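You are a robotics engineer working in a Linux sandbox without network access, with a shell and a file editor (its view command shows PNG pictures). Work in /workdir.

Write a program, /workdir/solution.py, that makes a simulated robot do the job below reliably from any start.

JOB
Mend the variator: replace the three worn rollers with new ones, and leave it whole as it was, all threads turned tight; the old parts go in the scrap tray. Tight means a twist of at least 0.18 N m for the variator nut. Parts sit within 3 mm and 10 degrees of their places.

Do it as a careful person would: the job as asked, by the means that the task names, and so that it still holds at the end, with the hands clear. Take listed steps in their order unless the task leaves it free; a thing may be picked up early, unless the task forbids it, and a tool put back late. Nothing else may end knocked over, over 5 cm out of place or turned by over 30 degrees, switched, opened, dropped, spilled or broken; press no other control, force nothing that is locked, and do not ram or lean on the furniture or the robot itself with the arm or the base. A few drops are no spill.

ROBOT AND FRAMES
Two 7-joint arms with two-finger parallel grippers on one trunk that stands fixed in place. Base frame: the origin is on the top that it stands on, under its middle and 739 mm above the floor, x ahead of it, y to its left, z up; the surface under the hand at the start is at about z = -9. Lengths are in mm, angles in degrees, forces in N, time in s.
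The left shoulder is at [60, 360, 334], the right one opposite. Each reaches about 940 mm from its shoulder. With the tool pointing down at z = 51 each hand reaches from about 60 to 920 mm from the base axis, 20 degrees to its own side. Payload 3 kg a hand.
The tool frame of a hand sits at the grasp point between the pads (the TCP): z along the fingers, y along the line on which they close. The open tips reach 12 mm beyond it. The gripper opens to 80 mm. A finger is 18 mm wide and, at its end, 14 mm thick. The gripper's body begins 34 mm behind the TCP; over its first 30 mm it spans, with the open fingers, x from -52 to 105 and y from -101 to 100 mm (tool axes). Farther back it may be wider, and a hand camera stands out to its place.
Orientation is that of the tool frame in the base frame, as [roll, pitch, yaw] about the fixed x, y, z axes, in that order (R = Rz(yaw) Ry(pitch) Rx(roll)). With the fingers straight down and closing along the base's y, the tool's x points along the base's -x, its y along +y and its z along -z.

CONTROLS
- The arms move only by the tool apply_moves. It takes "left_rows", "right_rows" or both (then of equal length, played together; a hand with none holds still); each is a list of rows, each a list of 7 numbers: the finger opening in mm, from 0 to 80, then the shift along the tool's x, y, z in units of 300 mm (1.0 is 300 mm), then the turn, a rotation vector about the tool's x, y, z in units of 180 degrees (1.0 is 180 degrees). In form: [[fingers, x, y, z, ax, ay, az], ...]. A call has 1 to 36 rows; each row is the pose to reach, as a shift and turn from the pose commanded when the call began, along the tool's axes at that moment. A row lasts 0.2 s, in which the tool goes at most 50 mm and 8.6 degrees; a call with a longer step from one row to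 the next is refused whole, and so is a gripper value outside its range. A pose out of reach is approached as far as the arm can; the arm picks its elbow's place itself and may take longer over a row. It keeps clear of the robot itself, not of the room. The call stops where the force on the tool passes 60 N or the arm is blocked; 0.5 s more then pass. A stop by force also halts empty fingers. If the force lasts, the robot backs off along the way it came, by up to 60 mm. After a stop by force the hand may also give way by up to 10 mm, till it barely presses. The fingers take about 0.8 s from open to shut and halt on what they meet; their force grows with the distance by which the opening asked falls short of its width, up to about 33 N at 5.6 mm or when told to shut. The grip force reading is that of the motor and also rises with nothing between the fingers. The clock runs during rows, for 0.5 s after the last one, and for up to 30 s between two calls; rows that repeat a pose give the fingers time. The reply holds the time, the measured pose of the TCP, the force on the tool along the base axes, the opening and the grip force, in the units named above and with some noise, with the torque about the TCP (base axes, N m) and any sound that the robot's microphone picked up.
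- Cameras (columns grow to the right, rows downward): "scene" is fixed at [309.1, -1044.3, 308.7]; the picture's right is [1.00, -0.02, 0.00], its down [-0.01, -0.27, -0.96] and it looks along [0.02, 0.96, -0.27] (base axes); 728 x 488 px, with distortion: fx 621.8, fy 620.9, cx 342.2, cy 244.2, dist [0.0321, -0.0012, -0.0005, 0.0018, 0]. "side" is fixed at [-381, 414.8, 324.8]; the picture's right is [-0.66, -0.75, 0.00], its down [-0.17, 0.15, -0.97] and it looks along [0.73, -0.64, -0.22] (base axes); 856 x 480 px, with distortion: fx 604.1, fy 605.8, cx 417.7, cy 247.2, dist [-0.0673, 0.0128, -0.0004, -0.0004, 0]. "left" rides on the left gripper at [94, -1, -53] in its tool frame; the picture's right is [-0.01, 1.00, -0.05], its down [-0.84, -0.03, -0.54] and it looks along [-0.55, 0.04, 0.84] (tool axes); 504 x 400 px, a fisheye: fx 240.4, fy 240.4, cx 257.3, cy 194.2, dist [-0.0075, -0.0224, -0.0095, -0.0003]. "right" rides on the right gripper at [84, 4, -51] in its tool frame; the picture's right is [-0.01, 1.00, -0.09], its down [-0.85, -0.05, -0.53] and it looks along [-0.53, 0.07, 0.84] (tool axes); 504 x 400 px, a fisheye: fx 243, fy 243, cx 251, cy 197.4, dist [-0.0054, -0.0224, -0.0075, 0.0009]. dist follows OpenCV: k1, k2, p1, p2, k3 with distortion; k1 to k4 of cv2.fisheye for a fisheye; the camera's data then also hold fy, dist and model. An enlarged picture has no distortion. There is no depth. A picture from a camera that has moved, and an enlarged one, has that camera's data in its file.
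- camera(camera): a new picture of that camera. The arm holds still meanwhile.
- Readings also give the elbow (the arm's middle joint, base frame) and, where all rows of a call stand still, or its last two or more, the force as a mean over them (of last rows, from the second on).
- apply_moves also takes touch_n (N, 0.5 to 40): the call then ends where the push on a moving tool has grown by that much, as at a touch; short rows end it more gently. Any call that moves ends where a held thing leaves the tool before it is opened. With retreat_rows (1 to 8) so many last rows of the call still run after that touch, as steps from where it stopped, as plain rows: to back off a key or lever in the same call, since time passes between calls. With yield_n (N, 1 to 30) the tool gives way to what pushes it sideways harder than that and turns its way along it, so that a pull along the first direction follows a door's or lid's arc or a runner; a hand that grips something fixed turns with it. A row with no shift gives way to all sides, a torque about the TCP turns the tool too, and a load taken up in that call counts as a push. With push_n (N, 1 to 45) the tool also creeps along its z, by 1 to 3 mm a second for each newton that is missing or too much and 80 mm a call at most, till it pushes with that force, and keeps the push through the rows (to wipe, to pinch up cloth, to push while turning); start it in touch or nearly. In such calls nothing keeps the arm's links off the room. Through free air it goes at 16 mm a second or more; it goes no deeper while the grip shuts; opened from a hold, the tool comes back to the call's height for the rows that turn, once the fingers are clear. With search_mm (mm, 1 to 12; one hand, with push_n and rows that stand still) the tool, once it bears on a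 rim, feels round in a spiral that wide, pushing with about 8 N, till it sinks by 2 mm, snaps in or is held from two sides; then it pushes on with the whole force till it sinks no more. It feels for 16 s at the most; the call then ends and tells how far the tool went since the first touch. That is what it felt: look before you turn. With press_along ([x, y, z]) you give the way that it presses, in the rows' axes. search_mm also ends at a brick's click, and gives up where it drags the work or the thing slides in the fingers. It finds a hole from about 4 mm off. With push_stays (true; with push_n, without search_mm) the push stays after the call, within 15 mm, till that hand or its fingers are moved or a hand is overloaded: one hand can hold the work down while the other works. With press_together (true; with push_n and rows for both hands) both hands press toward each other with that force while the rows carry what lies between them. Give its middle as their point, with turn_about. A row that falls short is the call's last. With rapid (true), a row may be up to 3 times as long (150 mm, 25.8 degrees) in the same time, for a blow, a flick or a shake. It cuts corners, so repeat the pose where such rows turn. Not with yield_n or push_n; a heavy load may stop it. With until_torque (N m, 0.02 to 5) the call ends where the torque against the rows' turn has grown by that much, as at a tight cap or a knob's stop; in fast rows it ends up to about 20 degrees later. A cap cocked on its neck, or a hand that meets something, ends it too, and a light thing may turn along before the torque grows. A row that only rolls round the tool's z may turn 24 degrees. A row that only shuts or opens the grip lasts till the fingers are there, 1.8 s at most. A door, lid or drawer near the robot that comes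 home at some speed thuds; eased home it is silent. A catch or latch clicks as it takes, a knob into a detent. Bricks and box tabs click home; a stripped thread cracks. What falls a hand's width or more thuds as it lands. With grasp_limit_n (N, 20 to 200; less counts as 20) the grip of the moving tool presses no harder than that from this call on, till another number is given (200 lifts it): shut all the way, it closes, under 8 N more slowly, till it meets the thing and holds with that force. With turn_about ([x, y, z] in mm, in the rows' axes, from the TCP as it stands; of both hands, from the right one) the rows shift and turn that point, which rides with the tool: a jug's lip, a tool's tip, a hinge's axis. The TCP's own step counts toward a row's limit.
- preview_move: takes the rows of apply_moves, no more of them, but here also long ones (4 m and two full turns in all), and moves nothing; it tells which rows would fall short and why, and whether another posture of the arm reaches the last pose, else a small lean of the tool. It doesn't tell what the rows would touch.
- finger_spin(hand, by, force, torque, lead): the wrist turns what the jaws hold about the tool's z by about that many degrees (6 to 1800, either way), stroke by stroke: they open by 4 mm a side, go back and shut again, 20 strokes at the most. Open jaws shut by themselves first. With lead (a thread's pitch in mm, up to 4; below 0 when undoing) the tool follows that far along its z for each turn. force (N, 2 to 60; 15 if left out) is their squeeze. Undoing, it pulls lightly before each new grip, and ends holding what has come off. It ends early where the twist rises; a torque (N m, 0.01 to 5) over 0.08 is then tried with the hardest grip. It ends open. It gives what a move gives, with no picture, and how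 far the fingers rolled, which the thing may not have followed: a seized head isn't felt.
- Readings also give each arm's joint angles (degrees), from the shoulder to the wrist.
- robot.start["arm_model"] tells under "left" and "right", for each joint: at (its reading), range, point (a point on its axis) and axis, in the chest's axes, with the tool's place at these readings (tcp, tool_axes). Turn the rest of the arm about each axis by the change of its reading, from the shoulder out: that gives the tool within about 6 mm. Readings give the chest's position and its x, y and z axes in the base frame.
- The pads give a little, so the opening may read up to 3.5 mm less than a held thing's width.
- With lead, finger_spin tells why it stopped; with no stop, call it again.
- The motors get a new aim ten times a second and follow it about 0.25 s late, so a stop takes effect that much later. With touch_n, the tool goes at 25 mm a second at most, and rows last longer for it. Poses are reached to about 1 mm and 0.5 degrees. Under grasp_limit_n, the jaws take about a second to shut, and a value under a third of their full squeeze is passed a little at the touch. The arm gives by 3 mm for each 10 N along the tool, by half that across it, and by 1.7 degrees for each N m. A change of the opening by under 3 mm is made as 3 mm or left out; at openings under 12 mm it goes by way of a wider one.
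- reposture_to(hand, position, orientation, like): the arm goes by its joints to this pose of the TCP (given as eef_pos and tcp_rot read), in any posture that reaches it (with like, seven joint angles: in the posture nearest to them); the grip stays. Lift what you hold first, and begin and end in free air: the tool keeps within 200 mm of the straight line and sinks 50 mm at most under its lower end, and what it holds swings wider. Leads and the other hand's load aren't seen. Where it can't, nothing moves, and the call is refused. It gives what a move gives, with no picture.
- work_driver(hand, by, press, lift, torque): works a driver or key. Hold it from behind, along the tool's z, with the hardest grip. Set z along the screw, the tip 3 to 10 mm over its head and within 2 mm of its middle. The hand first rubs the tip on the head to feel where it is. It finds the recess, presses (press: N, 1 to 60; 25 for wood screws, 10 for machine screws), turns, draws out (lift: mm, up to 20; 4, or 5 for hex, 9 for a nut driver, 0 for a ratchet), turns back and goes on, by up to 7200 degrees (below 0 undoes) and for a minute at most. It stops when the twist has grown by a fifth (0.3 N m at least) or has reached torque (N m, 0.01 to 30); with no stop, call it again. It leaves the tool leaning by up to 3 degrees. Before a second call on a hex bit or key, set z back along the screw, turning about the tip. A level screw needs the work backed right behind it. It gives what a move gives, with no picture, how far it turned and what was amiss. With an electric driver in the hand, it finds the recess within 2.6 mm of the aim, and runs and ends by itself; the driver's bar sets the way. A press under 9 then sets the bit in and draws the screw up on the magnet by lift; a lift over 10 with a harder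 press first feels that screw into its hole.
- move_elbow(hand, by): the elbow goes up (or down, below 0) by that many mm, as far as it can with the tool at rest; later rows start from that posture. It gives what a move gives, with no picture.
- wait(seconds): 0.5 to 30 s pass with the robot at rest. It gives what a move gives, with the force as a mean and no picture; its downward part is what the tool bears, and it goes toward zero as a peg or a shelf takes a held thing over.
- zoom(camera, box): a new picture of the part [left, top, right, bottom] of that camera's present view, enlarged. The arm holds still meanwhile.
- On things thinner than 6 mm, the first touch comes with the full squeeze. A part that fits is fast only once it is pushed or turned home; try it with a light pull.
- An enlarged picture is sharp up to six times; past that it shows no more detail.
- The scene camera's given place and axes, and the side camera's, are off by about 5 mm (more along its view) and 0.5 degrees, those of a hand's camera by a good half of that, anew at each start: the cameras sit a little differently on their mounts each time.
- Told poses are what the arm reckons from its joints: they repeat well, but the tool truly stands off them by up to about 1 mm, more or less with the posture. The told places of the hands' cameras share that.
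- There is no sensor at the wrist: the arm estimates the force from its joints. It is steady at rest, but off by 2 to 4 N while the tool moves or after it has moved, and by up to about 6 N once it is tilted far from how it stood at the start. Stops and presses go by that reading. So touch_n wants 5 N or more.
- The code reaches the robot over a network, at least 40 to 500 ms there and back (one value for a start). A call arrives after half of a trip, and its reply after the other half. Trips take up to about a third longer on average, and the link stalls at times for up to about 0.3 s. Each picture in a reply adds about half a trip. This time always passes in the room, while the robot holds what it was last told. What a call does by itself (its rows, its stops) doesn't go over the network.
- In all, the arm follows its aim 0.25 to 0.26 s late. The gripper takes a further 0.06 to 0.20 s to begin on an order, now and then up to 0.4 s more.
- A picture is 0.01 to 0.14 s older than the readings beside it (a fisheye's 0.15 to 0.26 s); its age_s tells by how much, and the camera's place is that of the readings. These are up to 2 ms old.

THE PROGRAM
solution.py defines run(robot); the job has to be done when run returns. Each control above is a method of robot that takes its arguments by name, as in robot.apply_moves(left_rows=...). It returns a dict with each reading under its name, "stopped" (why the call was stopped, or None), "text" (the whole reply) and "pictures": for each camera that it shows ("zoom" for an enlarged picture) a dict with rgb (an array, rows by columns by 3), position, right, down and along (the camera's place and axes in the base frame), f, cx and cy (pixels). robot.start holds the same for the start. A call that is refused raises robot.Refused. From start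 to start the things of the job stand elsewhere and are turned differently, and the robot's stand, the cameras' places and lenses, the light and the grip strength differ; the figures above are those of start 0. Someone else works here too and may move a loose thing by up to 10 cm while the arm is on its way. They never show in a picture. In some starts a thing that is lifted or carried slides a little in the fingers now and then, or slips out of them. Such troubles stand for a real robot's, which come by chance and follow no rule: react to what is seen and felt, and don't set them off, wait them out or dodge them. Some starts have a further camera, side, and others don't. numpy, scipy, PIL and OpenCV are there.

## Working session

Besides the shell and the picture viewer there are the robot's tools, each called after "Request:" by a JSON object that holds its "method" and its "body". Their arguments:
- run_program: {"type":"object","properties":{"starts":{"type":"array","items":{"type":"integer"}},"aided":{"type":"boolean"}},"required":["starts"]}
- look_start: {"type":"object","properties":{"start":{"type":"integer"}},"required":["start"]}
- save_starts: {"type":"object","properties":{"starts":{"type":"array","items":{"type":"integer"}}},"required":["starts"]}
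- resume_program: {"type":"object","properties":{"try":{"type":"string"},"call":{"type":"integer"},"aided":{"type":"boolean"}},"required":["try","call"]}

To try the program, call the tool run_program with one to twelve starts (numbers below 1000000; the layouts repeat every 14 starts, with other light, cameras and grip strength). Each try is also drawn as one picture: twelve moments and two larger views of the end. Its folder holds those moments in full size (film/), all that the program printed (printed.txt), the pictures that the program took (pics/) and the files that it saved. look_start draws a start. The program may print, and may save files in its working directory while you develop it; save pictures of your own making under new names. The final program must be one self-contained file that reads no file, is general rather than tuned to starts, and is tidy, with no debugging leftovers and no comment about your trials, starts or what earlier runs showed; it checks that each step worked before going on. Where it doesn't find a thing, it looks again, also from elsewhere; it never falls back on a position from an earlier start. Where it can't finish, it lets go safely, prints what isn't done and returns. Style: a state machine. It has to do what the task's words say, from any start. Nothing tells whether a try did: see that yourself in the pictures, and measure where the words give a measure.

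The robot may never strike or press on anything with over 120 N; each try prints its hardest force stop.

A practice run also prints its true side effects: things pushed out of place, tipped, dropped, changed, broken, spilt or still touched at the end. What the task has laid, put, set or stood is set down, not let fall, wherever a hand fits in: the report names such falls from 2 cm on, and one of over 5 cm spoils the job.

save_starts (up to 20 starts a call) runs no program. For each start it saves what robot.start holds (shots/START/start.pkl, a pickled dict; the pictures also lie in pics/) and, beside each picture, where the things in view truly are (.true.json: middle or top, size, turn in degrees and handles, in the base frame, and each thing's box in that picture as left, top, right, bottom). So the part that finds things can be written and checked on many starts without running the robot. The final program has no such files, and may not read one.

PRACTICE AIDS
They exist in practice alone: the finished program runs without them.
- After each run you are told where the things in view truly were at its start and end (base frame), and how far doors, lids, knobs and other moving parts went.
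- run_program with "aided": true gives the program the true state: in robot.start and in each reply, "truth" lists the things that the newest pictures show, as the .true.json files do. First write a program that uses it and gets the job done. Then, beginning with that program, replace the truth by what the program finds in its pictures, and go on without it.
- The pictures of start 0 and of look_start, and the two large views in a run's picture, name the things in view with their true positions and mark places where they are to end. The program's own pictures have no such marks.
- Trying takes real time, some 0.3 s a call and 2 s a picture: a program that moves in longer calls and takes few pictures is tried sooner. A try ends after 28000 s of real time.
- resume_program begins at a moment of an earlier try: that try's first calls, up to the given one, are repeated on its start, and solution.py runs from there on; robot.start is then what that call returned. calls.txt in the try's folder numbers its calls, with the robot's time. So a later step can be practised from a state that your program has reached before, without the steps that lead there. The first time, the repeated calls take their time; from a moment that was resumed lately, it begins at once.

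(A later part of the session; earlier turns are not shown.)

View /tmp/m.png

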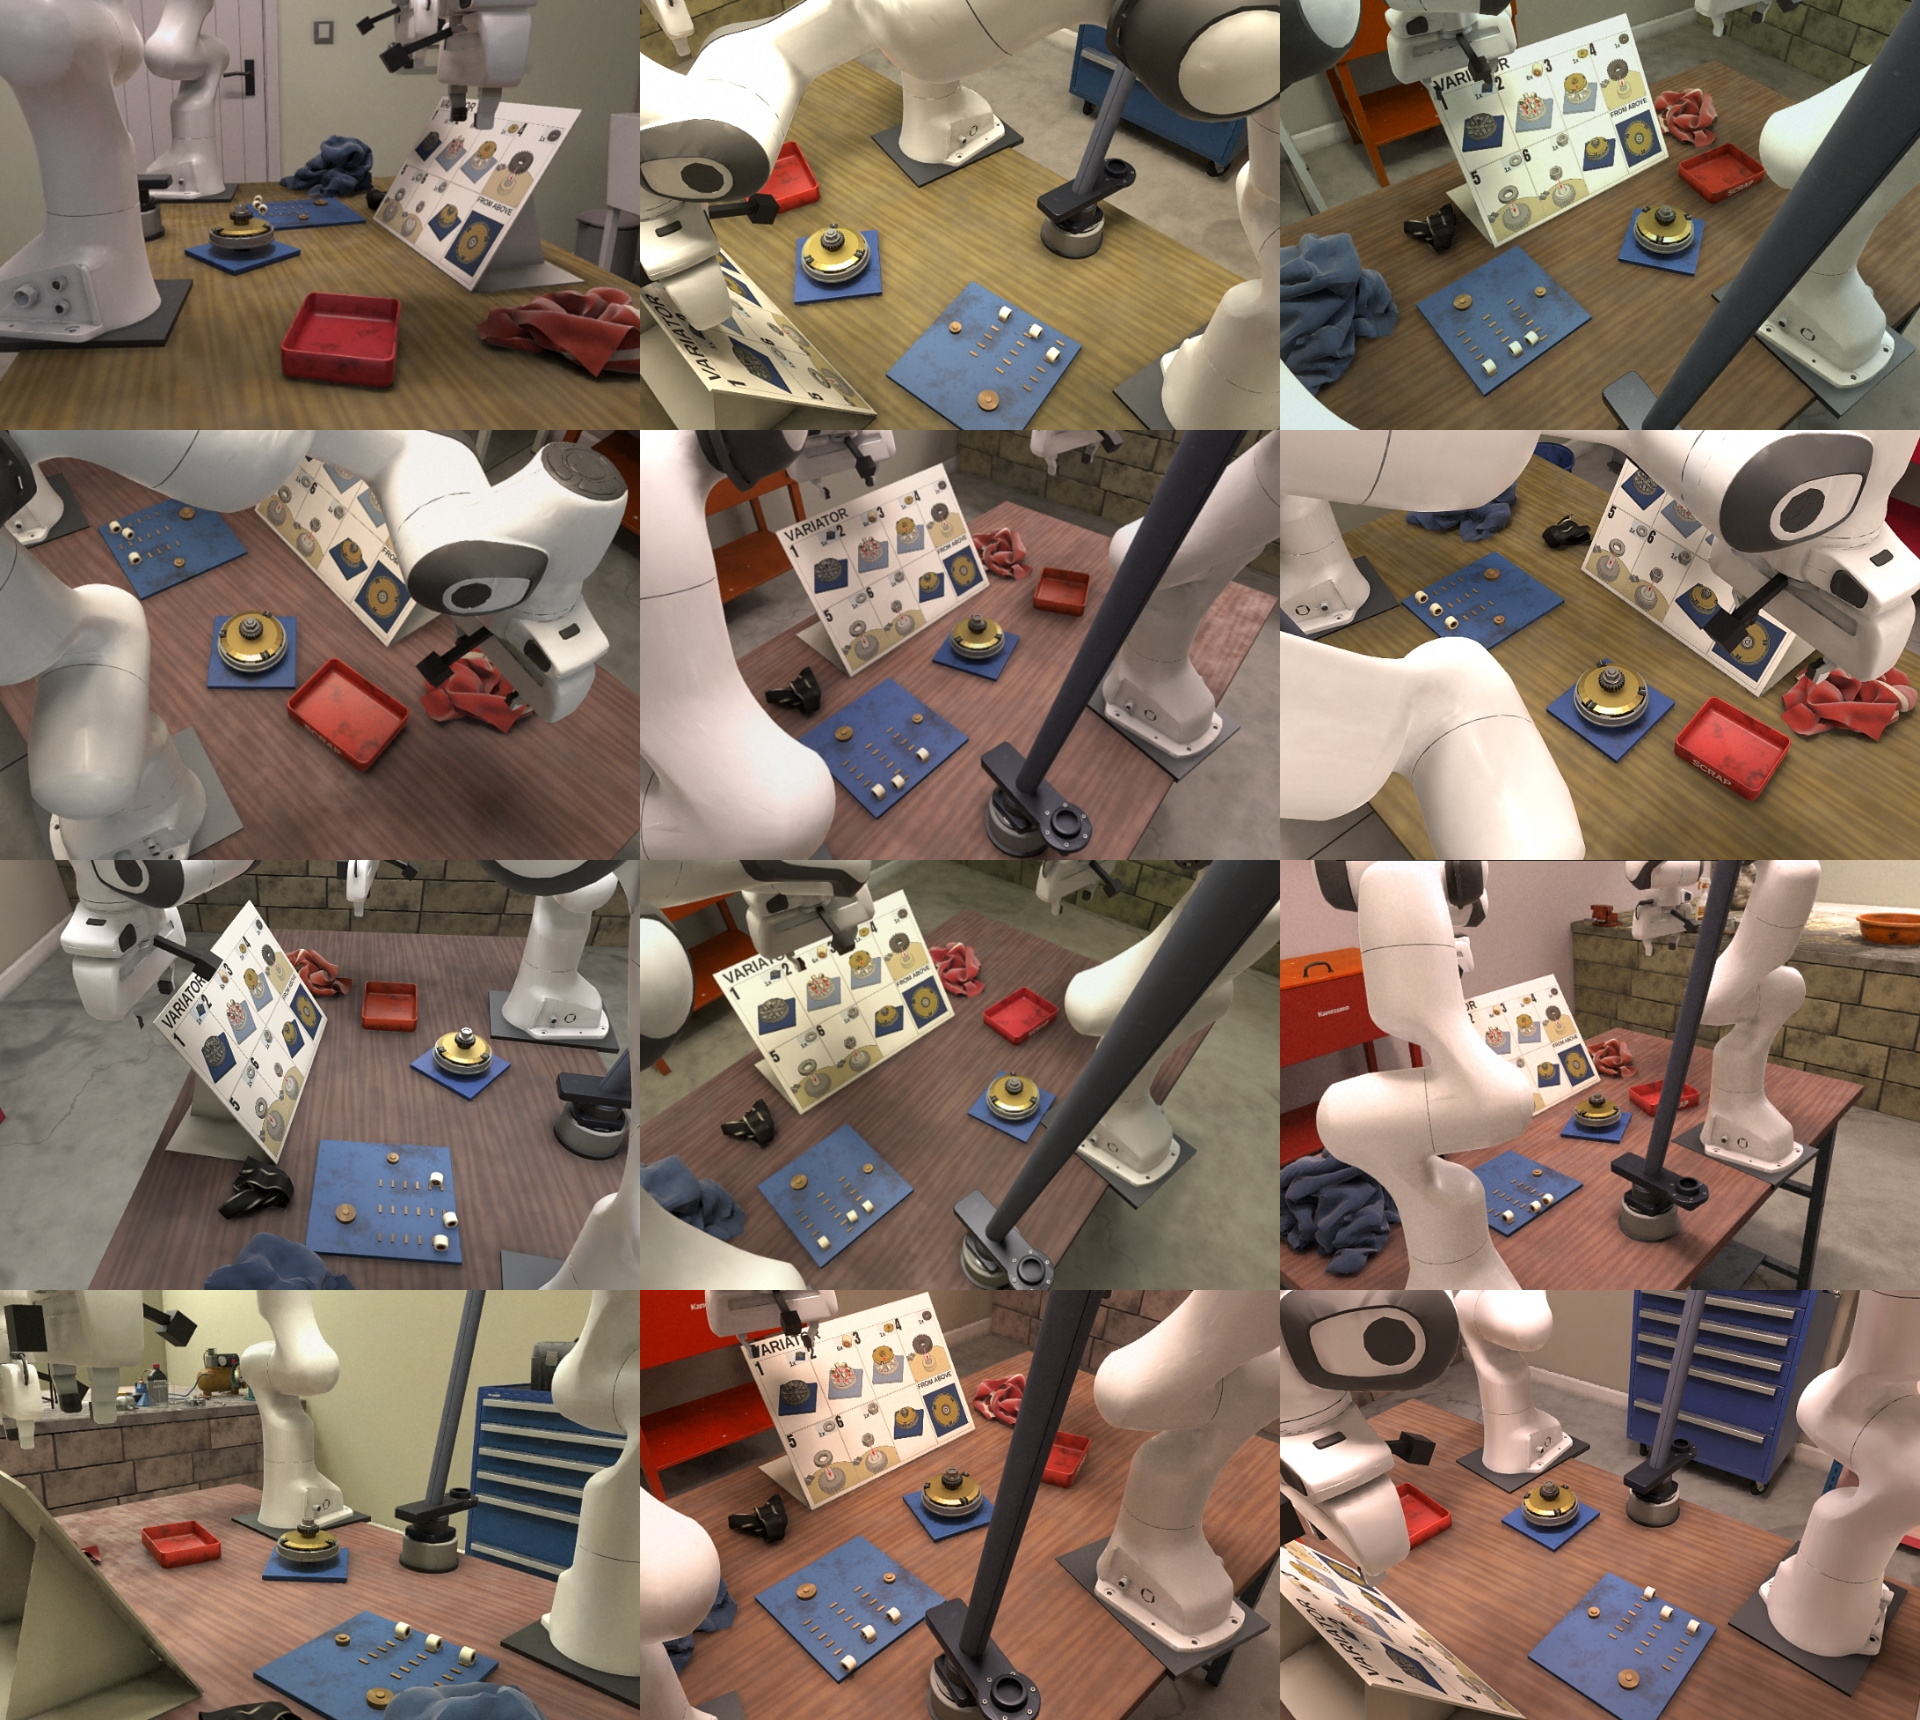

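```bash
mkdir -p /workdir/dev; cd /workdir; cat > dev/base.py <<'E'
import math, pickle
import numpy as np, cv2
from scipy.spatial.transform import Rotation as Rot

def rot_of(rpy): return Rot.from_euler('xyz', rpy, degrees=True).as_matrix()
def down(yaw, tilt=0.0):
    """fingers down; yaw 0 = camera on the robot's side"""
    return Rot.from_euler('z', yaw, degrees=True).as_matrix() @ np.diag([-1.,1,-1]) @ Rot.from_euler('y', tilt, degrees=True).as_matrix()

class Arm:
    def __init__(s, robot, hand):
        s.robot, s.hand = robot, hand
        s.take(robot.start); s.grip = s.width
        s.p, s.R = s.mp.copy(), s.mR.copy()
    def take(s, r):
        s.r = r; h = s.hand
        s.mp = np.array(r[h+'_eef_pos']); s.mR = rot_of(r[h+'_tcp_rot'])
        s.width = r[h+'_width']; s.force = np.array(r[h+'_contact_force']); s.joints = r[h+'_joint angles']
        return r
    def sync(s): s.p, s.R = s.mp.copy(), s.mR.copy()
    def show(s, tag=''):
        r=s.r;h=s.hand
        print(tag, 't',r['time_s'], s.mp, r[h+'_tcp_rot'], 'cmd', s.p.round(1), 'F', s.force, 'M', r[h+'_moment'], 'w', s.width, r[h+'_gripper_force'], 'J', s.joints, r['stopped'])
    def move(s, p=None, R=None, grip=None, step=40, ang=8, hold=0, **kw):
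        p = s.p if p is None else np.array(p, float); R = s.R if R is None else R
        if grip is not None: s.grip = grip
        while True:
            d = s.R.T @ (p - s.p); rv = Rot.from_matrix(s.R.T @ R).as_rotvec(degrees=True)
            n = max(1, math.ceil(np.linalg.norm(d)/step), math.ceil(np.linalg.norm(rv)/ang))
            m = min(n, 36-hold)
            rows = [[s.grip, *(d*i/n/300), *(rv*i/n/180)] for i in range(1, m+1)]
            if m == n: rows += [rows[-1]]*hold
            r = s.take(s.robot.apply_moves(**{s.hand+'_rows': [[float(x) for x in q] for q in rows]}, **kw))
            if r['stopped'] or 'push_n' in kw or 'yield_n' in kw:
                s.sync(); return r
            s.p = s.p + s.R @ d*m/n; s.R = s.R @ Rot.from_rotvec(rv*m/n, degrees=True).as_matrix()
            if m == n: return r
E
cat dev/base.py > solution.py; cat >> solution.py <<'E'
def run(robot):
    L, Rr = Arm(robot,'left'), Arm(robot,'right')
    T = robot.start['truth']; print(T)
    pics=[]
    def cam(c):
        r=robot.camera(camera=c); pics.append(r['pictures']); return r
    def zoom(c,b):
        r=robot.zoom(camera=c,box=b); pics.append(r['pictures']); return r
    r=zoom('side',[151,150,381,336]); print(r['text']); print({k:v for k,v in r['pictures']['zoom'].items() if k!='rgb'}, r['pictures']['zoom']['rgb'].shape)
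    zoom('side',[170,170,290,250])
    zoom('scene',[215,215,335,305])
    r=L.move([400,140,320]); print(r['text'], list(r), list(r['pictures']))
    L.move([300,140,150], down(0,30)); L.show(); cam('left'); zoom('left',[110,60,400,340])
    Rr.move([300,-300,250]); 
    Rr.move([221,-129,150],down(0)); Rr.show(); cam('right')
    Rr.move([221,-129,110],down(0)); Rr.show(); cam('right')
    r=zoom('right',[150,110,350,310]); print({k:v for k,v in r['pictures']['zoom'].items() if k!='rgb'}, r['pictures']['zoom']['rgb'].shape)
    zoom('right',[200,180,290,270])
    Rr.move([271,-129,140],down(0,32)); Rr.show(); cam('right')
    zoom('right',[150,100,350,300])
    pickle.dump(pics,open('pics.pkl','wb'))
E
```

```text
(no output)
```

Request:
{"method": "run_program", "body": {"starts": [0], "aided": true}}

```text
start 0: the program ran to its end; ended at 14 s after 17 calls; force stops 0; side effects: none; picture: runs/002_start0/film.png
truly, at the start (base frame, mm): variator pulley middle [221.0, -129.0, 37.0], turned -48.0 degrees; cream roller middle [242.0, -152.0, 35.0], turned -48.0 degrees; cream roller middle [243.0, 121.0, 9.0], turned -177.0 degrees; cream roller middle [227.0, 211.0, 9.0], turned -3.0 degrees; cream roller middle [228.0, 159.0, 9.0], turned -160.0 degrees; ramp plate middle [221.0, -129.0, 50.0], turned -48.0 degrees; starter gear middle [221.0, -129.0, 63.0], turned -48.0 degrees; thick washer middle [221.0, -129.0, 69.0], turned -48.0 degrees; variator nut middle [221.0, -129.0, 76.0], turned -48.0 degrees; worn roller middle [211.0, -159.0, 35.0], turned -108.0 degrees; scrap tray top [370.0, -458.0, -6.0], turned -103.0 degrees; red towel middle [646.0, -456.0, 11.0], its own corners [[659.0, -456.0, -8.0], [536.0, -414.0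, -6.0], [621.0, -529.0, -5.0], [717.0, -460.0, -9.0]], 20% lying open; variator leaflet middle [610.0, -95.0, 118.0], turned -78.0 degrees; scrap tray middle [370.0, -458.0, 7.0], turned -103.0 degrees; black rag middle [530.0, 188.0, 8.0], its own corners [[580.0, 234.0, 3.0], [536.0, 219.0, -9.0], [564.0, 198.0, 15.0], [577.0, 185.0, -9.0]], 23% lying open; blue roller board middle [329.0, 138.0, 0.0], turned -76.0 degrees
truly, at the end (base frame, mm): variator pulley middle [221.0, -129.0, 37.0], turned -48.0 degrees; cream roller middle [242.0, -152.0, 35.0], turned -48.0 degrees; cream roller middle [243.0, 121.0, 9.0], turned -177.0 degrees; cream roller middle [230.0, -98.0, 35.0], turned 72.0 degrees; cream roller middle [227.0, 211.0, 9.0], turned -3.0 degrees; cream roller middle [228.0, 159.0, 9.0], turned -160.0 degrees; ramp plate middle [221.0, -129.0, 50.0], turned -48.0 degrees; starter gear middle [221.0, -129.0, 63.0], turned -48.0 degrees; thick washer middle [221.0, -129.0, 69.0], turned -48.0 degrees; variator nut middle [221.0, -129.0, 76.0], turned -48.0 degrees; worn roller middle [211.0, -159.0, 35.0], turned -108.0 degrees; scrap tray top [370.0, -458.0, -6.0], turned -103.0 degrees; blue roller board middle [329.0, 138.0, 0.0], turned -76.0 degrees; black rag middle [530.0, 188.0, 8.0], its own corners [[580.0, 234.0, 3.0], [536.0, 219.0, -9.0], [564.0, 198.0, 15.0], [577.0, 185.0, -9.0]], 23% lying open; blue work t-shirt middle [426.0, 409.0, 34.0], its own corners (two of the hem, then the upper outer ends) [[403.0, 500.0, -6.0], [446.0, 402.0, -8.0], [286.0, 468.0, 3.0], [474.0, 486.0, -8.0]], the middle of its top edge [412.0, 295.0, -5.0], 12% lying open; variator leaflet middle [610.0, -95.0, 118.0], turned -78.0 degrees
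': [213.0, 222.0, 19.0], 'yaw': -76.0, 'tilt': 0, 'foot_top_z': [-9.0, 10.0]}]
2.55 times; it has an f, cx and cy of its own
{'position': array([-381. ,  414.8,  324.8]), 'right': array([-0.6579, -0.7531,  0.    ]), 'down': array([-0.1694,  0.148 , -0.9744]), 'along': array([ 0.7338, -0.6411, -0.2249]), 'f': 1538.4, 'cx': 819.0, 'cy': 250.2, 'age_s': 0.098} (479, 856, 3)
time_s: 2.4
left_eef_pos: [399.6, 140.4, 319.9]
left_tcp_rot: [-179.8, 0.2, -180.0]
left_contact_force: [0.5, -0.4, -0.4]
left_moment: [0.09, 0.03, -0.01]
left_width: 80.0
left_gripper_force: 0.1
left_joint angles: [26.7, -24.5, 5.9, 145.7, 2.9, 58.5, 30.5]
left_elbow: [6.2, 378.1, 656.0]
right_eef_pos: [523.5, -375.5, 249.7]
right_tcp_rot: [180.0, 0.1, -179.9]
right_contact_force: [0.7, 0.7, -0.1]
right_moment: [-0.06, 0.01, -0.09]
right_width: 80.0
right_gripper_force: 0.0
right_joint angles: [-2.8, -7.9, 0.8, 140.9, 0.2, 46.9, -2.1]
right_elbow: [98.0, -360.9, 658.0]
left joints allow a turn about the tool's z of: [290.0, -130.0]
chest position: [0.1, -0.1, 333.9]
chest axes: [[1.0, 0.0, 0.0], [0.0, 1.0, 0.0], [0.0, 0.0, 1.0]] ['stopped', 'text', 'time_s', 'left_eef_pos', 'left_tcp_rot', 'left_contact_force', 'left_moment', 'left_width', 'left_gripper_force', 'left_joint angles', 'left_elbow', 'right_eef_pos', 'right_tcp_rot', 'right_contact_force', 'right_moment', 'right_width', 'right_gripper_force', 'right_joint angles', 'right_elbow', "left joints allow a turn about the tool's z of", 'chest position', 'chest axes', 'truth', 'pictures'] []
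 t 4.2 [299.7 140.  150.3] [-179.8, -30.2, 179.8] cmd [300. 140. 150.] F [1.5 1.4 0.6] M [-0.17, 0.02, 0.22] w 80.0 0.0 J [30.7, -3.9, 4.0, 152.4, 20.0, 58.7, 19.9] None
 t 9.2 [ 220.7 -128.1  149.8] [-179.8, 0.1, -179.9] cmd [ 221. -129.  150.] F [-1.4 -0.2  1.2] M [-0.03, -0.22, -0.16] w 80.0 0.1 J [-5.3, -80.1, 82.2, 169.7, 80.4, 81.5, 5.0] None
 t 10.3 [ 220.9 -128.6  109.6] [-180.0, 0.0, -179.9] cmd [ 221. -129.  110.] F [-1.  -0.2 -0.4] M [-0.11, -0.11, 0.01] w 80.0 0.0 J [-7.2, -77.7, 91.9, 169.5, 89.6, 77.5, 3.4] None
{'position': array([ 136.1, -123.9,  160.7]), 'right': array([0.0031, 0.996 , 0.0885]), 'down': array([ 0.8434, -0.0501,  0.5349]), 'along': array([ 0.5372,  0.0731, -0.8403]), 'f': 527.9, 'cx': 254.9, 'cy': 216.0, 'age_s': 0.188} (504, 504, 3)
 t 12.9 [ 271.5 -129.4  139.6] [-179.9, -32.1, 179.8] cmd [ 271. -129.  140.] F [-1.5 -0.1  0.1] M [-0.01, -0.1, -0.07] w 80.0 0.0 J [-47.7, -55.3, 87.9, 149.2, 62.4, 93.2, -10.5] None
```

```bash
cd /workdir; ls -R runs/002_start0; cat runs/002_start0/calls.txt | cut -c1-200
```

```text
runs/002_start0:
calls.txt
film
film.png
pics
pics.pkl
printed.txt
solution.py

runs/002_start0/film:
00_0s.png
01_0s.png
02_7s.png
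03_7s.png
04_7s.png
05_7s.png
06_13s.png
07_13s.png
08_13s.png
09_13s.png
10_14s.png
11_14s.png

runs/002_start0/pics:
000_left.json
000_left.png
000_right.json
000_right.png
000_scene.json
000_scene.png
000_side.json
000_side.png
001_zoom.json
001_zoom.png
002_zoom.json
002_zoom.png
003_zoom.json
003_zoom.png
006_left.json
006_left.png
007_zoom.json
007_zoom.png
011_right.json
011_right.png
013_right.json
013_right.png
014_zoom.json
014_zoom.png
015_zoom.json
015_zoom.png
018_right.json
018_right.png
019_zoom.json
019_zoom.png
1 0.1 s zoom
2 0.4 s zoom
3 0.6 s zoom
4 2.4 s apply_moves
5 4.2 s apply_moves
6 4.4 s camera
7 4.7 s zoom
8 7.3 s apply_moves
9 9.2 s apply_moves
10 9.4 s camera
11 10.3 s apply_moves
12 10.5 s camera
13 10.8 s zoom
14 11.0 s zoom
15 12.9 s apply_moves
16 13.1 s camera
17 13.3 s zoom
```

```bash
cd /workdir; cat > dev/mont.py <<'E'
import sys,cv2,numpy as np,os
def mont(files,out,cols=3,w=640,h=520):
    ims=[]
    for f in files:
        im=cv2.imread(f) if isinstance(f,str) else f
        s=min(w/im.shape[1],h/im.shape[0]); im=cv2.resize(im,None,fx=s,fy=s,interpolation=cv2.INTER_CUBIC if s>1 else cv2.INTER_AREA)
        c=np.zeros((h,w,3),np.uint8); c[:im.shape[0],:im.shape[1]]=im[:h,:w]
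        if isinstance(f,str): cv2.putText(c,'/'.join([f.split('/')[-3][:14] if f.count('/')>=2 else '',os.path.basename(f)]),(4,14),0,0.45,(0,255,0),1)
        ims.append(c)
    while len(ims)%cols: ims.append(np.zeros((h,w,3),np.uint8))
    cv2.imwrite(out,np.vstack([np.hstack(ims[i:i+cols]) for i in range(0,len(ims),cols)]))
if __name__=='__main__':
    mont(sys.argv[4:],'/tmp/m.jpg',int(sys.argv[1]),int(sys.argv[2]),int(sys.argv[3]))
E
P=runs/002_start0/pics; python3 dev/mont.py 2 856 520 $P/001_zoom.png $P/002_zoom.png $P/003_zoom.png $P/007_zoom.png; cp /tmp/m.jpg /tmp/m1.jpg;  python3 dev/mont.py 3 600 560 $P/006_left.png $P/013_right.png $P/014_zoom.png $P/015_zoom.png $P/018_right.png $P/019_zoom.png
```

```text
(no output)
```

View /tmp/m1.jpg

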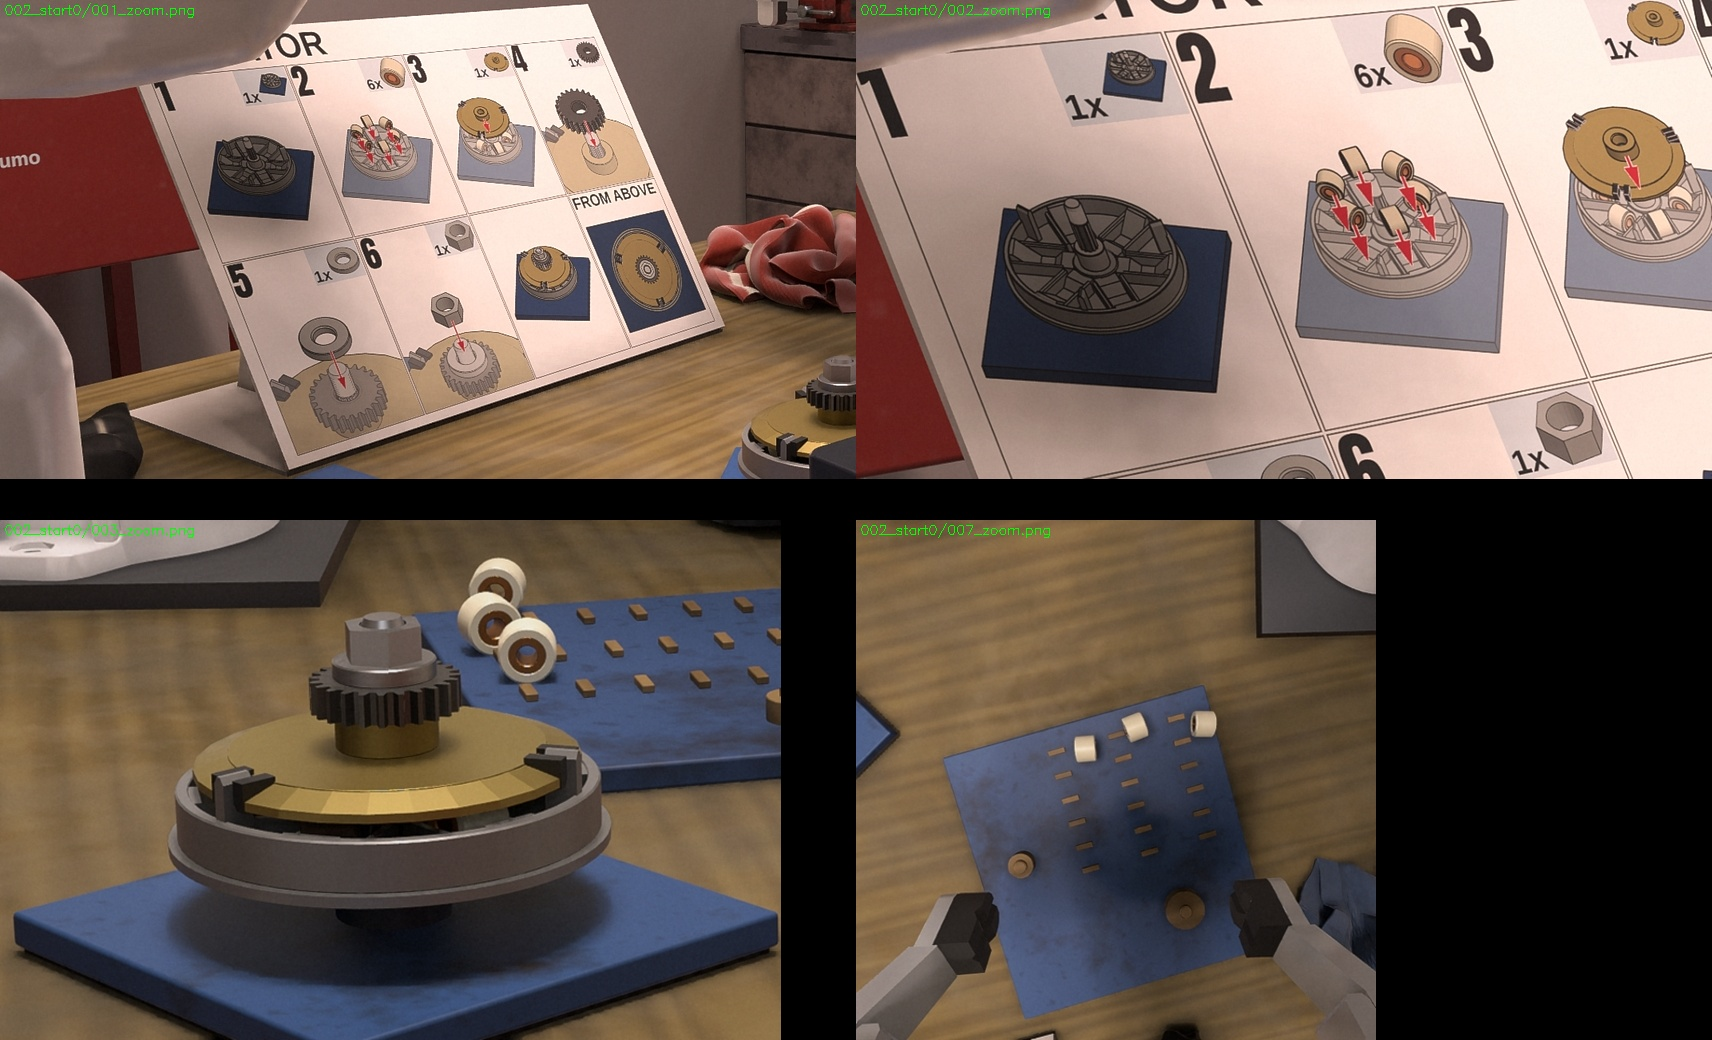

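View /tmp/m.jpg

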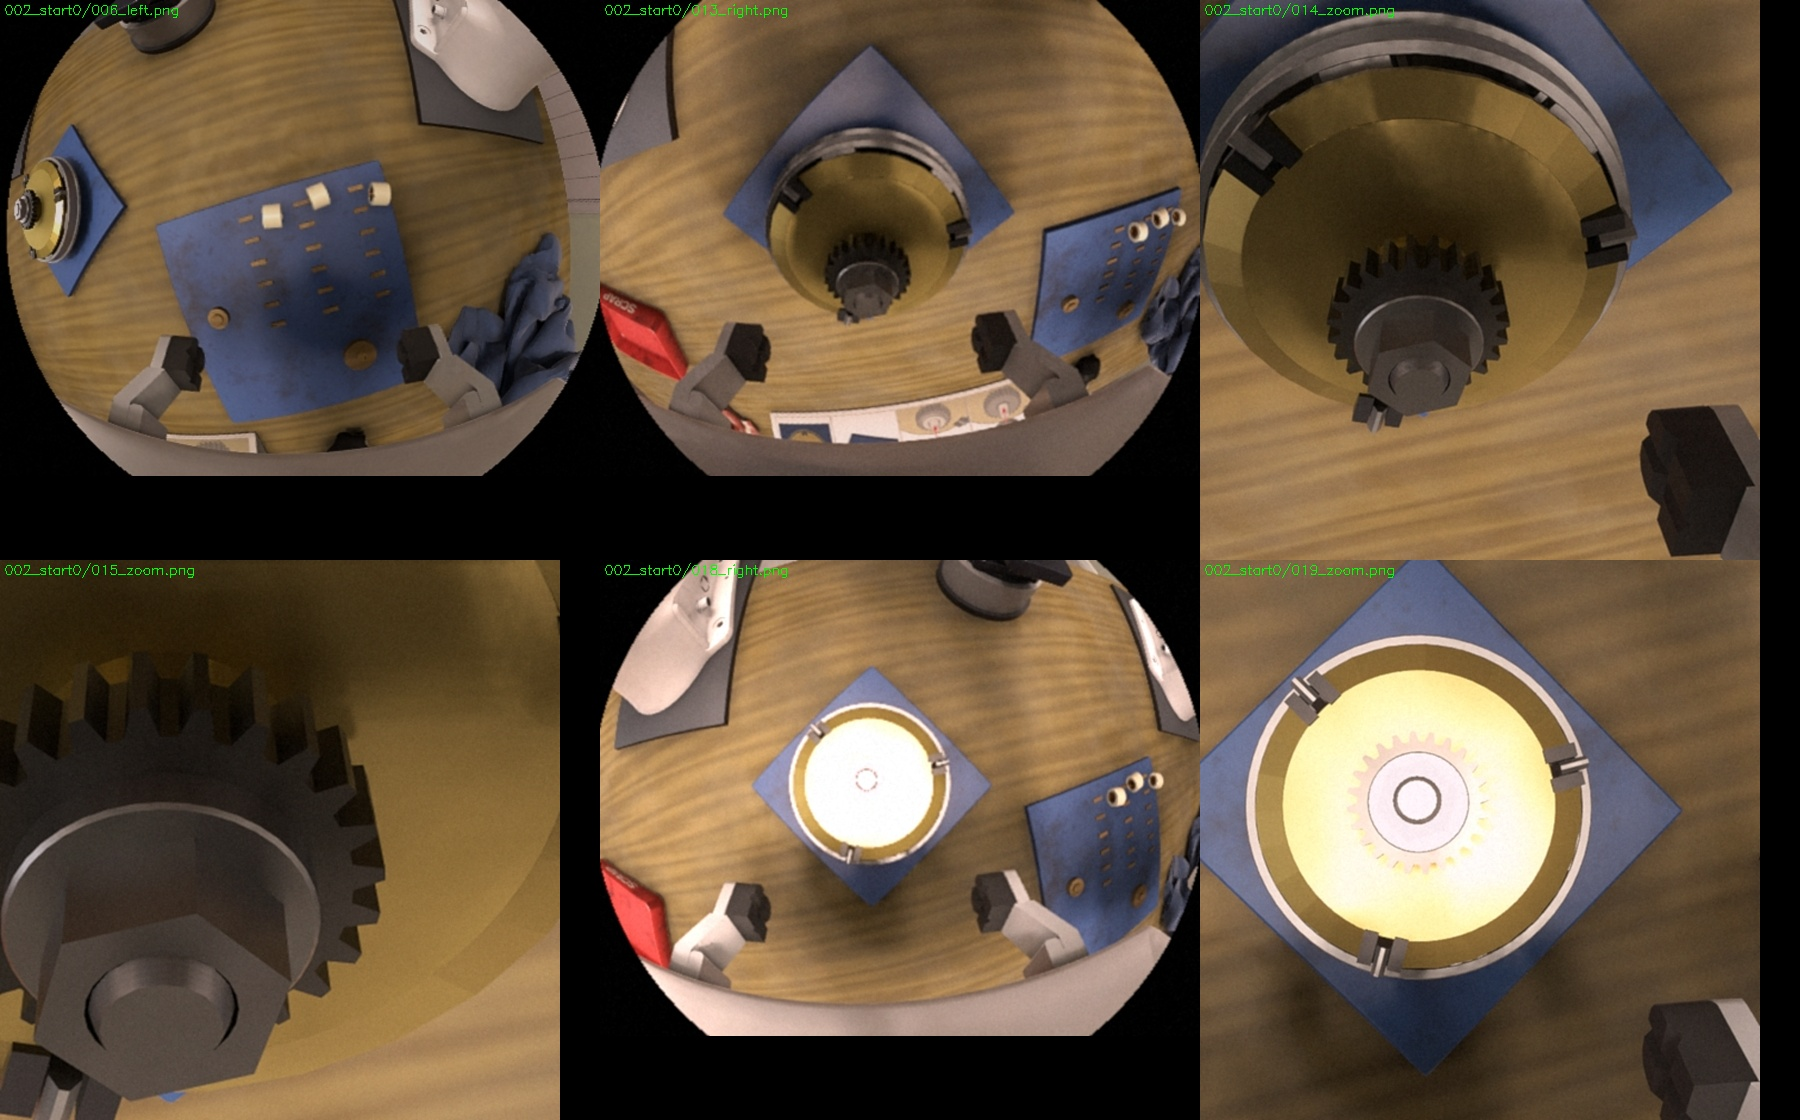

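```bash
cd /workdir; head -c 600 runs/002_start0/printed.txt; echo; cat dev/base.py > solution.py; cat >> solution.py <<'E'
def short(r):
    return ' | '.join(l for l in r['text'].split('\n') if not l.startswith(('right_','chest','left_elbow','left_joint','time_s')))
def run(robot):
    L, Rr = Arm(robot,'left'), Arm(robot,'right')
    T = {t['name']:t for t in robot.start['truth']}
    pics=[]
    def zoom(c,b):
        r=robot.zoom(camera=c,box=b); pics.append((r['pictures']['zoom'],L.mp,L.mR,L.width)); return r
    def tr(r,*names):
        for t in r['truth']:
            if any(n in t['name'] for n in names): print('   TRUTH',t['name'],t.get('centre'),t.get('yaw'),t.get('tilt'),t.get('foot_top_z'))
    nut=T['variator nut']; x,y,_=nut['centre']
    L.move([400,40,330]); 
    yaw=nut['yaw']-60+90-60
    for dy in (90,0,-90,-180):
        L.move([x,y,115],down(yaw+dy),hold=2); L.show('view'); zoom('left',[140,60,380,300]); zoom('left',[210,180,300,270])
    L.move([x,y,115],down(yaw),grip=30); 
    zoom('scene',[200,130,350,290])
    zb=nut['foot_top_z'][0]
    L.move([x,y,zb+13.5],step=10,hold=2); L.show('down')
    zoom('left',[200,230,310,340]); zoom('scene',[225,190,325,270])
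    L.move(grip=0,hold=3); L.show('grip')
    zoom('left',[200,230,310,340])
    for i in range(4):
        r=L.take(robot.finger_spin(hand='left',by=-1080,force=40,lead=-1.5)); L.sync(); print(short(r)); L.show()
        tr(zoom('scene',[225,190,325,270]),'nut','pulley','washer')
        if L.width<20: break
    pickle.dump(pics,open('pics.pkl','wb'))
E
```

```text
[{'name': 'variator pulley', 'centre': [221.0, -129.0, 37.0], 'size': [145.0, 145.0, 92.0], 'yaw': -48.0, 'tilt': 0, 'foot_top_z': [-9.0, 83.0]}, {'name': 'cream roller', 'centre': [242.0, -152.0, 35.0], 'size': [19.0, 19.0, 14.0], 'yaw': -48.0, 'tilt': 90, 'foot_top_z': [25.0, 45.0]}, {'name': 'cream roller', 'centre': [243.0, 121.0, 9.0], 'size': [19.0, 19.0, 14.0], 'yaw': -177.0, 'tilt': 90, 'foot_top_z': [-1.0, 19.0]}, {'name': 'cream roller', 'centre': [227.0, 211.0, 9.0], 'size': [19.0, 19.0, 14.0], 'yaw': -3.0, 'tilt': 90, 'foot_top_z': [-1.0, 19.0]}, {'name': 'cream roller', 'centre': 
```

Request:
{"method": "run_program", "body": {"starts": [0], "aided": true}}

```text
start 0: the program ran to its end; ended at 185 s after 26 calls; force stops 0; side effects: va nut is still touched; picture: runs/003_start0/film.png
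truly, at the start (base frame, mm): variator pulley middle [221.0, -129.0, 37.0], turned -48.0 degrees; cream roller middle [242.0, -152.0, 35.0], turned -48.0 degrees; cream roller middle [243.0, 121.0, 9.0], turned -177.0 degrees; cream roller middle [227.0, 211.0, 9.0], turned -3.0 degrees; cream roller middle [228.0, 159.0, 9.0], turned -160.0 degrees; ramp plate middle [221.0, -129.0, 50.0], turned -48.0 degrees; starter gear middle [221.0, -129.0, 63.0], turned -48.0 degrees; thick washer middle [221.0, -129.0, 69.0], turned -48.0 degrees; variator nut middle [221.0, -129.0, 76.0], turned -48.0 degrees; worn roller middle [211.0, -159.0, 35.0], turned -108.0 degrees; scrap tray top [370.0, -458.0, -6.0], turned -103.0 degrees; red towel middle [646.0, -456.0, 11.0], its own corners [[659.0, -456.0, -8.0], [536.0, -414.0, -6.0], [621.0, -529.0, -5.0], [717.0, -460.0, -9.0]], 20% lying open; variator leaflet middle [610.0, -95.0, 118.0], turned -78.0 degrees; scrap tray middle [370.0, -458.0, 7.0], turned -103.0 degrees; black rag middle [530.0, 188.0, 8.0], its own corners [[580.0, 234.0, 3.0], [536.0, 219.0, -9.0], [564.0, 198.0, 15.0], [577.0, 185.0, -9.0]], 23% lying open; blue roller board middle [329.0, 138.0, 0.0], turned -76.0 degrees
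truly, at the end (base frame, mm): variator pulley middle [223.0, -127.0, 37.0], turned -47.0 degrees; cream roller middle [244.0, -150.0, 35.0], turned -47.0 degrees; cream roller middle [243.0, 121.0, 9.0], turned -177.0 degrees; cream roller middle [227.0, 211.0, 9.0], turned -3.0 degrees; cream roller middle [228.0, 159.0, 9.0], turned -160.0 degrees; ramp plate middle [223.0, -127.0, 50.0], turned -47.0 degrees; starter gear middle [223.0, -127.0, 63.0], turned -47.0 degrees; thick washer middle [223.0, -127.0, 69.0], turned -47.0 degrees; variator nut middle [223.0, -127.0, 91.0], turned 93.0 degrees; worn roller middle [213.0, -158.0, 35.0], turned -107.0 degrees; scrap tray top [370.0, -458.0, -6.0], turned -103.0 degrees; red towel middle [646.0, -456.0, 11.0], its own corners [[659.0, -456.0, -8.0], [536.0, -414.0, -6.0], [621.0, -529.0, -5.0], [717.0, -460.0, -9.0]], 20% lying open; blue roller board middle [329.0, 138.0, 0.0], turned -76.0 degrees; scrap tray middle [370.0, -458.0, 7.0], turned -103.0 degrees; variator leaflet middle [610.0, -95.0, 118.0], turned -78.0 degrees; black rag middle [530.0, 188.0, 8.0], its own corners [[580.0, 234.0, 3.0], [536.0, 219.0, -9.0], [564.0, 198.0, 15.0], [577.0, 185.0, -9.0]], 23% lying open
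[-0.6  0.8 -0.9] M [-0.13, -0.17, 0.12] w 80.0 0.0 J [4.3, 39.3, 65.6, 130.5, -54.0, 45.4, -150.1] None
down t 24.1 [ 221.  -128.5   85.2] [-179.8, 0.0, 102.1] cmd [ 221.  -129.    85.5] F [ 0.1  0.4 -0.6] M [0.09, 0.06, 0.03] w 29.4 0.1 J [35.4, 24.6, 33.6, 133.1, -27.9, 28.9, 13.5] None
grip t 26.3 [ 220.9 -128.5   85.3] [-179.8, 0.0, 102.1] cmd [ 221.  -129.    85.5] F [-0.6  0.2 -0.5] M [0.1, 0.07, 0.03] w 17.7 33.0 J [35.4, 24.6, 33.6, 133.1, -27.9, 28.9, 13.5] None
left_eef_pos: [221.3, -127.4, 89.2] | left_tcp_rot: [-179.4, -0.3, -117.8] | left_contact_force: [-1.0, 1.6, -1.9] | left_mean force: [-0.95, 1.54, -1.86] | left_moment: [-0.14, -0.1, 0.0] | left_width: 28.8 | left_gripper_force: 0.1 | fingers rolled: -860.0 | strokes: 6
 t 91.0 [ 221.3 -127.4   89.2] [-179.4, -0.3, -117.8] cmd [ 221.3 -127.4   89.2] F [-1.   1.6 -1.9] M [-0.14, -0.1, 0.0] w 28.8 0.1 J [101.1, 21.9, -27.0, 134.3, 21.4, 26.9, 118.8] None
   TRUTH variator pulley [221.0, -128.0, 37.0] -47.0 0 [-9.0, 83.0]
   TRUTH thick washer [221.0, -128.0, 69.0] -47.0 0 [67.0, 72.0]
   TRUTH variator nut [221.0, -128.0, 80.0] 92.0 0 [76.0, 85.0]
left_eef_pos: [222.2, -127.2, 93.9] | left_tcp_rot: [-179.7, 0.1, -117.1] | left_contact_force: [0.6, 0.7, -1.2] | left_mean force: [0.58, 0.7, -1.2] | left_moment: [-0.06, 0.08, 0.02] | left_width: 28.8 | left_gripper_force: 0.1 | fingers rolled: -900.0 | strokes: 6
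 t 166.6 [ 222.2 -127.2   93.9] [-179.7, 0.1, -117.1] cmd [ 222.2 -127.2   93.9] F [ 0.6  0.7 -1.2] M [-0.06, 0.08, 0.02] w 28.8 0.1 J [103.4, 21.8, -29.5, 134.0, 21.8, 28.4, 119.2] None
   TRUTH variator pulley [222.0, -127.0, 37.0] -47.0 0 [-9.0, 83.0]
   TRUTH thick washer [223.0, -127.0, 69.0] -47.0 0 [67.0, 72.0]
   TRUTH variator nut [222.0, -127.0, 85.0] -87.0 0 [80.0, 89.0]
left_eef_pos: [222.8, -126.8, 100.1] | left_tcp_rot: [-179.7, 0.0, -117.1] | left_contact_force: [0.7, 0.3, -1.0] | left_moment: [-0.01, 0.03, -0.05] | left_width: 17.7 | left_gripper_force: 33.1 | fingers rolled: -180.0 | strokes: 2 | stopped: it has come off its thread and is still held
 t 184.2 [ 222.8 -126.8  100.1] [-179.7, 0.0, -117.1] cmd [ 222.8 -126.8  100.1] F [ 0.7  0.3 -1. ] M [-0.01, 0.03, -0.05] w 17.7 33.1 J [104.5, 21.0, -30.8, 134.2, 21.7, 29.1, 119.2] it has come off its thread and is still held
   TRUTH variator pulley [223.0, -127.0, 37.0] -47.0 0 [-9.0, 83.0]
   TRUTH thick washer [223.0, -127.0, 69.0] -47.0 0 [67.0, 72.0]
   TRUTH variator nut [223.0, -127.0, 91.0] 93.0 1 [86.0, 96.0]
```

```bash
cd /workdir; head -c 1000 runs/003_start0/printed.txt; P=runs/003_start0/pics; ls $P | grep png | tr '\n' ' '; python3 dev/mont.py 4 480 440 $(ls $P/*zoom.png | head -12)
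```

```text
view t 4.3 [ 220.9 -129.   115. ] [-180.0, -0.1, -168.1] cmd [ 221. -129.  115.] F [-0.2  0.9 -1.2] M [-0.18, -0.01, 0.12] w 80.0 0.0 J [46.7, 17.5, 23.8, 134.3, -13.7, 30.3, 93.3] None
view t 8.3 [ 220.9 -129.3  115.2] [179.9, 0.1, 102.1] cmd [ 221. -129.  115.] F [-1.   0.5 -0.7] M [0.04, -0.03, 0.07] w 80.0 0.1 J [31.6, 20.6, 38.3, 133.7, -24.4, 32.2, 11.1] None
view t 12.3 [ 220.9 -129.   115.1] [179.8, -0.1, 12.0] cmd [ 221. -129.  115.] F [ 0.6  1.5 -1. ] M [-0.22, 0.05, 0.05] w 80.0 0.2 J [16.0, 27.5, 53.3, 132.5, -38.6, 36.5, -69.4] None
view t 16.3 [ 221.4 -129.1  115. ] [179.9, 0.0, -78.0] cmd [ 221. -129.  115.] F [-0.6  0.8 -0.9] M [-0.13, -0.17, 0.12] w 80.0 0.0 J [4.3, 39.3, 65.6, 130.5, -54.0, 45.4, -150.1] None
down t 24.1 [ 221.  -128.5   85.2] [-179.8, 0.0, 102.1] cmd [ 221.  -129.    85.5] F [ 0.1  0.4 -0.6] M [0.09, 0.06, 0.03] w 29.4 0.1 J [35.4, 24.6, 33.6, 133.1, -27.9, 28.9, 13.5] None
grip t 26.3 [ 220.9 -128.5   85.3] [-179.8, 0.0, 102.1] cmd [ 221.  -129.    000_left.png 000_right.png 000_scene.png 000_side.png 003_zoom.png 004_zoom.png 007_zoom.png 008_zoom.png 010_zoom.png 011_zoom.png 014_zoom.png 015_zoom.png 018_zoom.png 020_zoom.png 021_zoom.png 023_zoom.png 026_zoom.png 029_zoom.png 032_zoom.png 
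```

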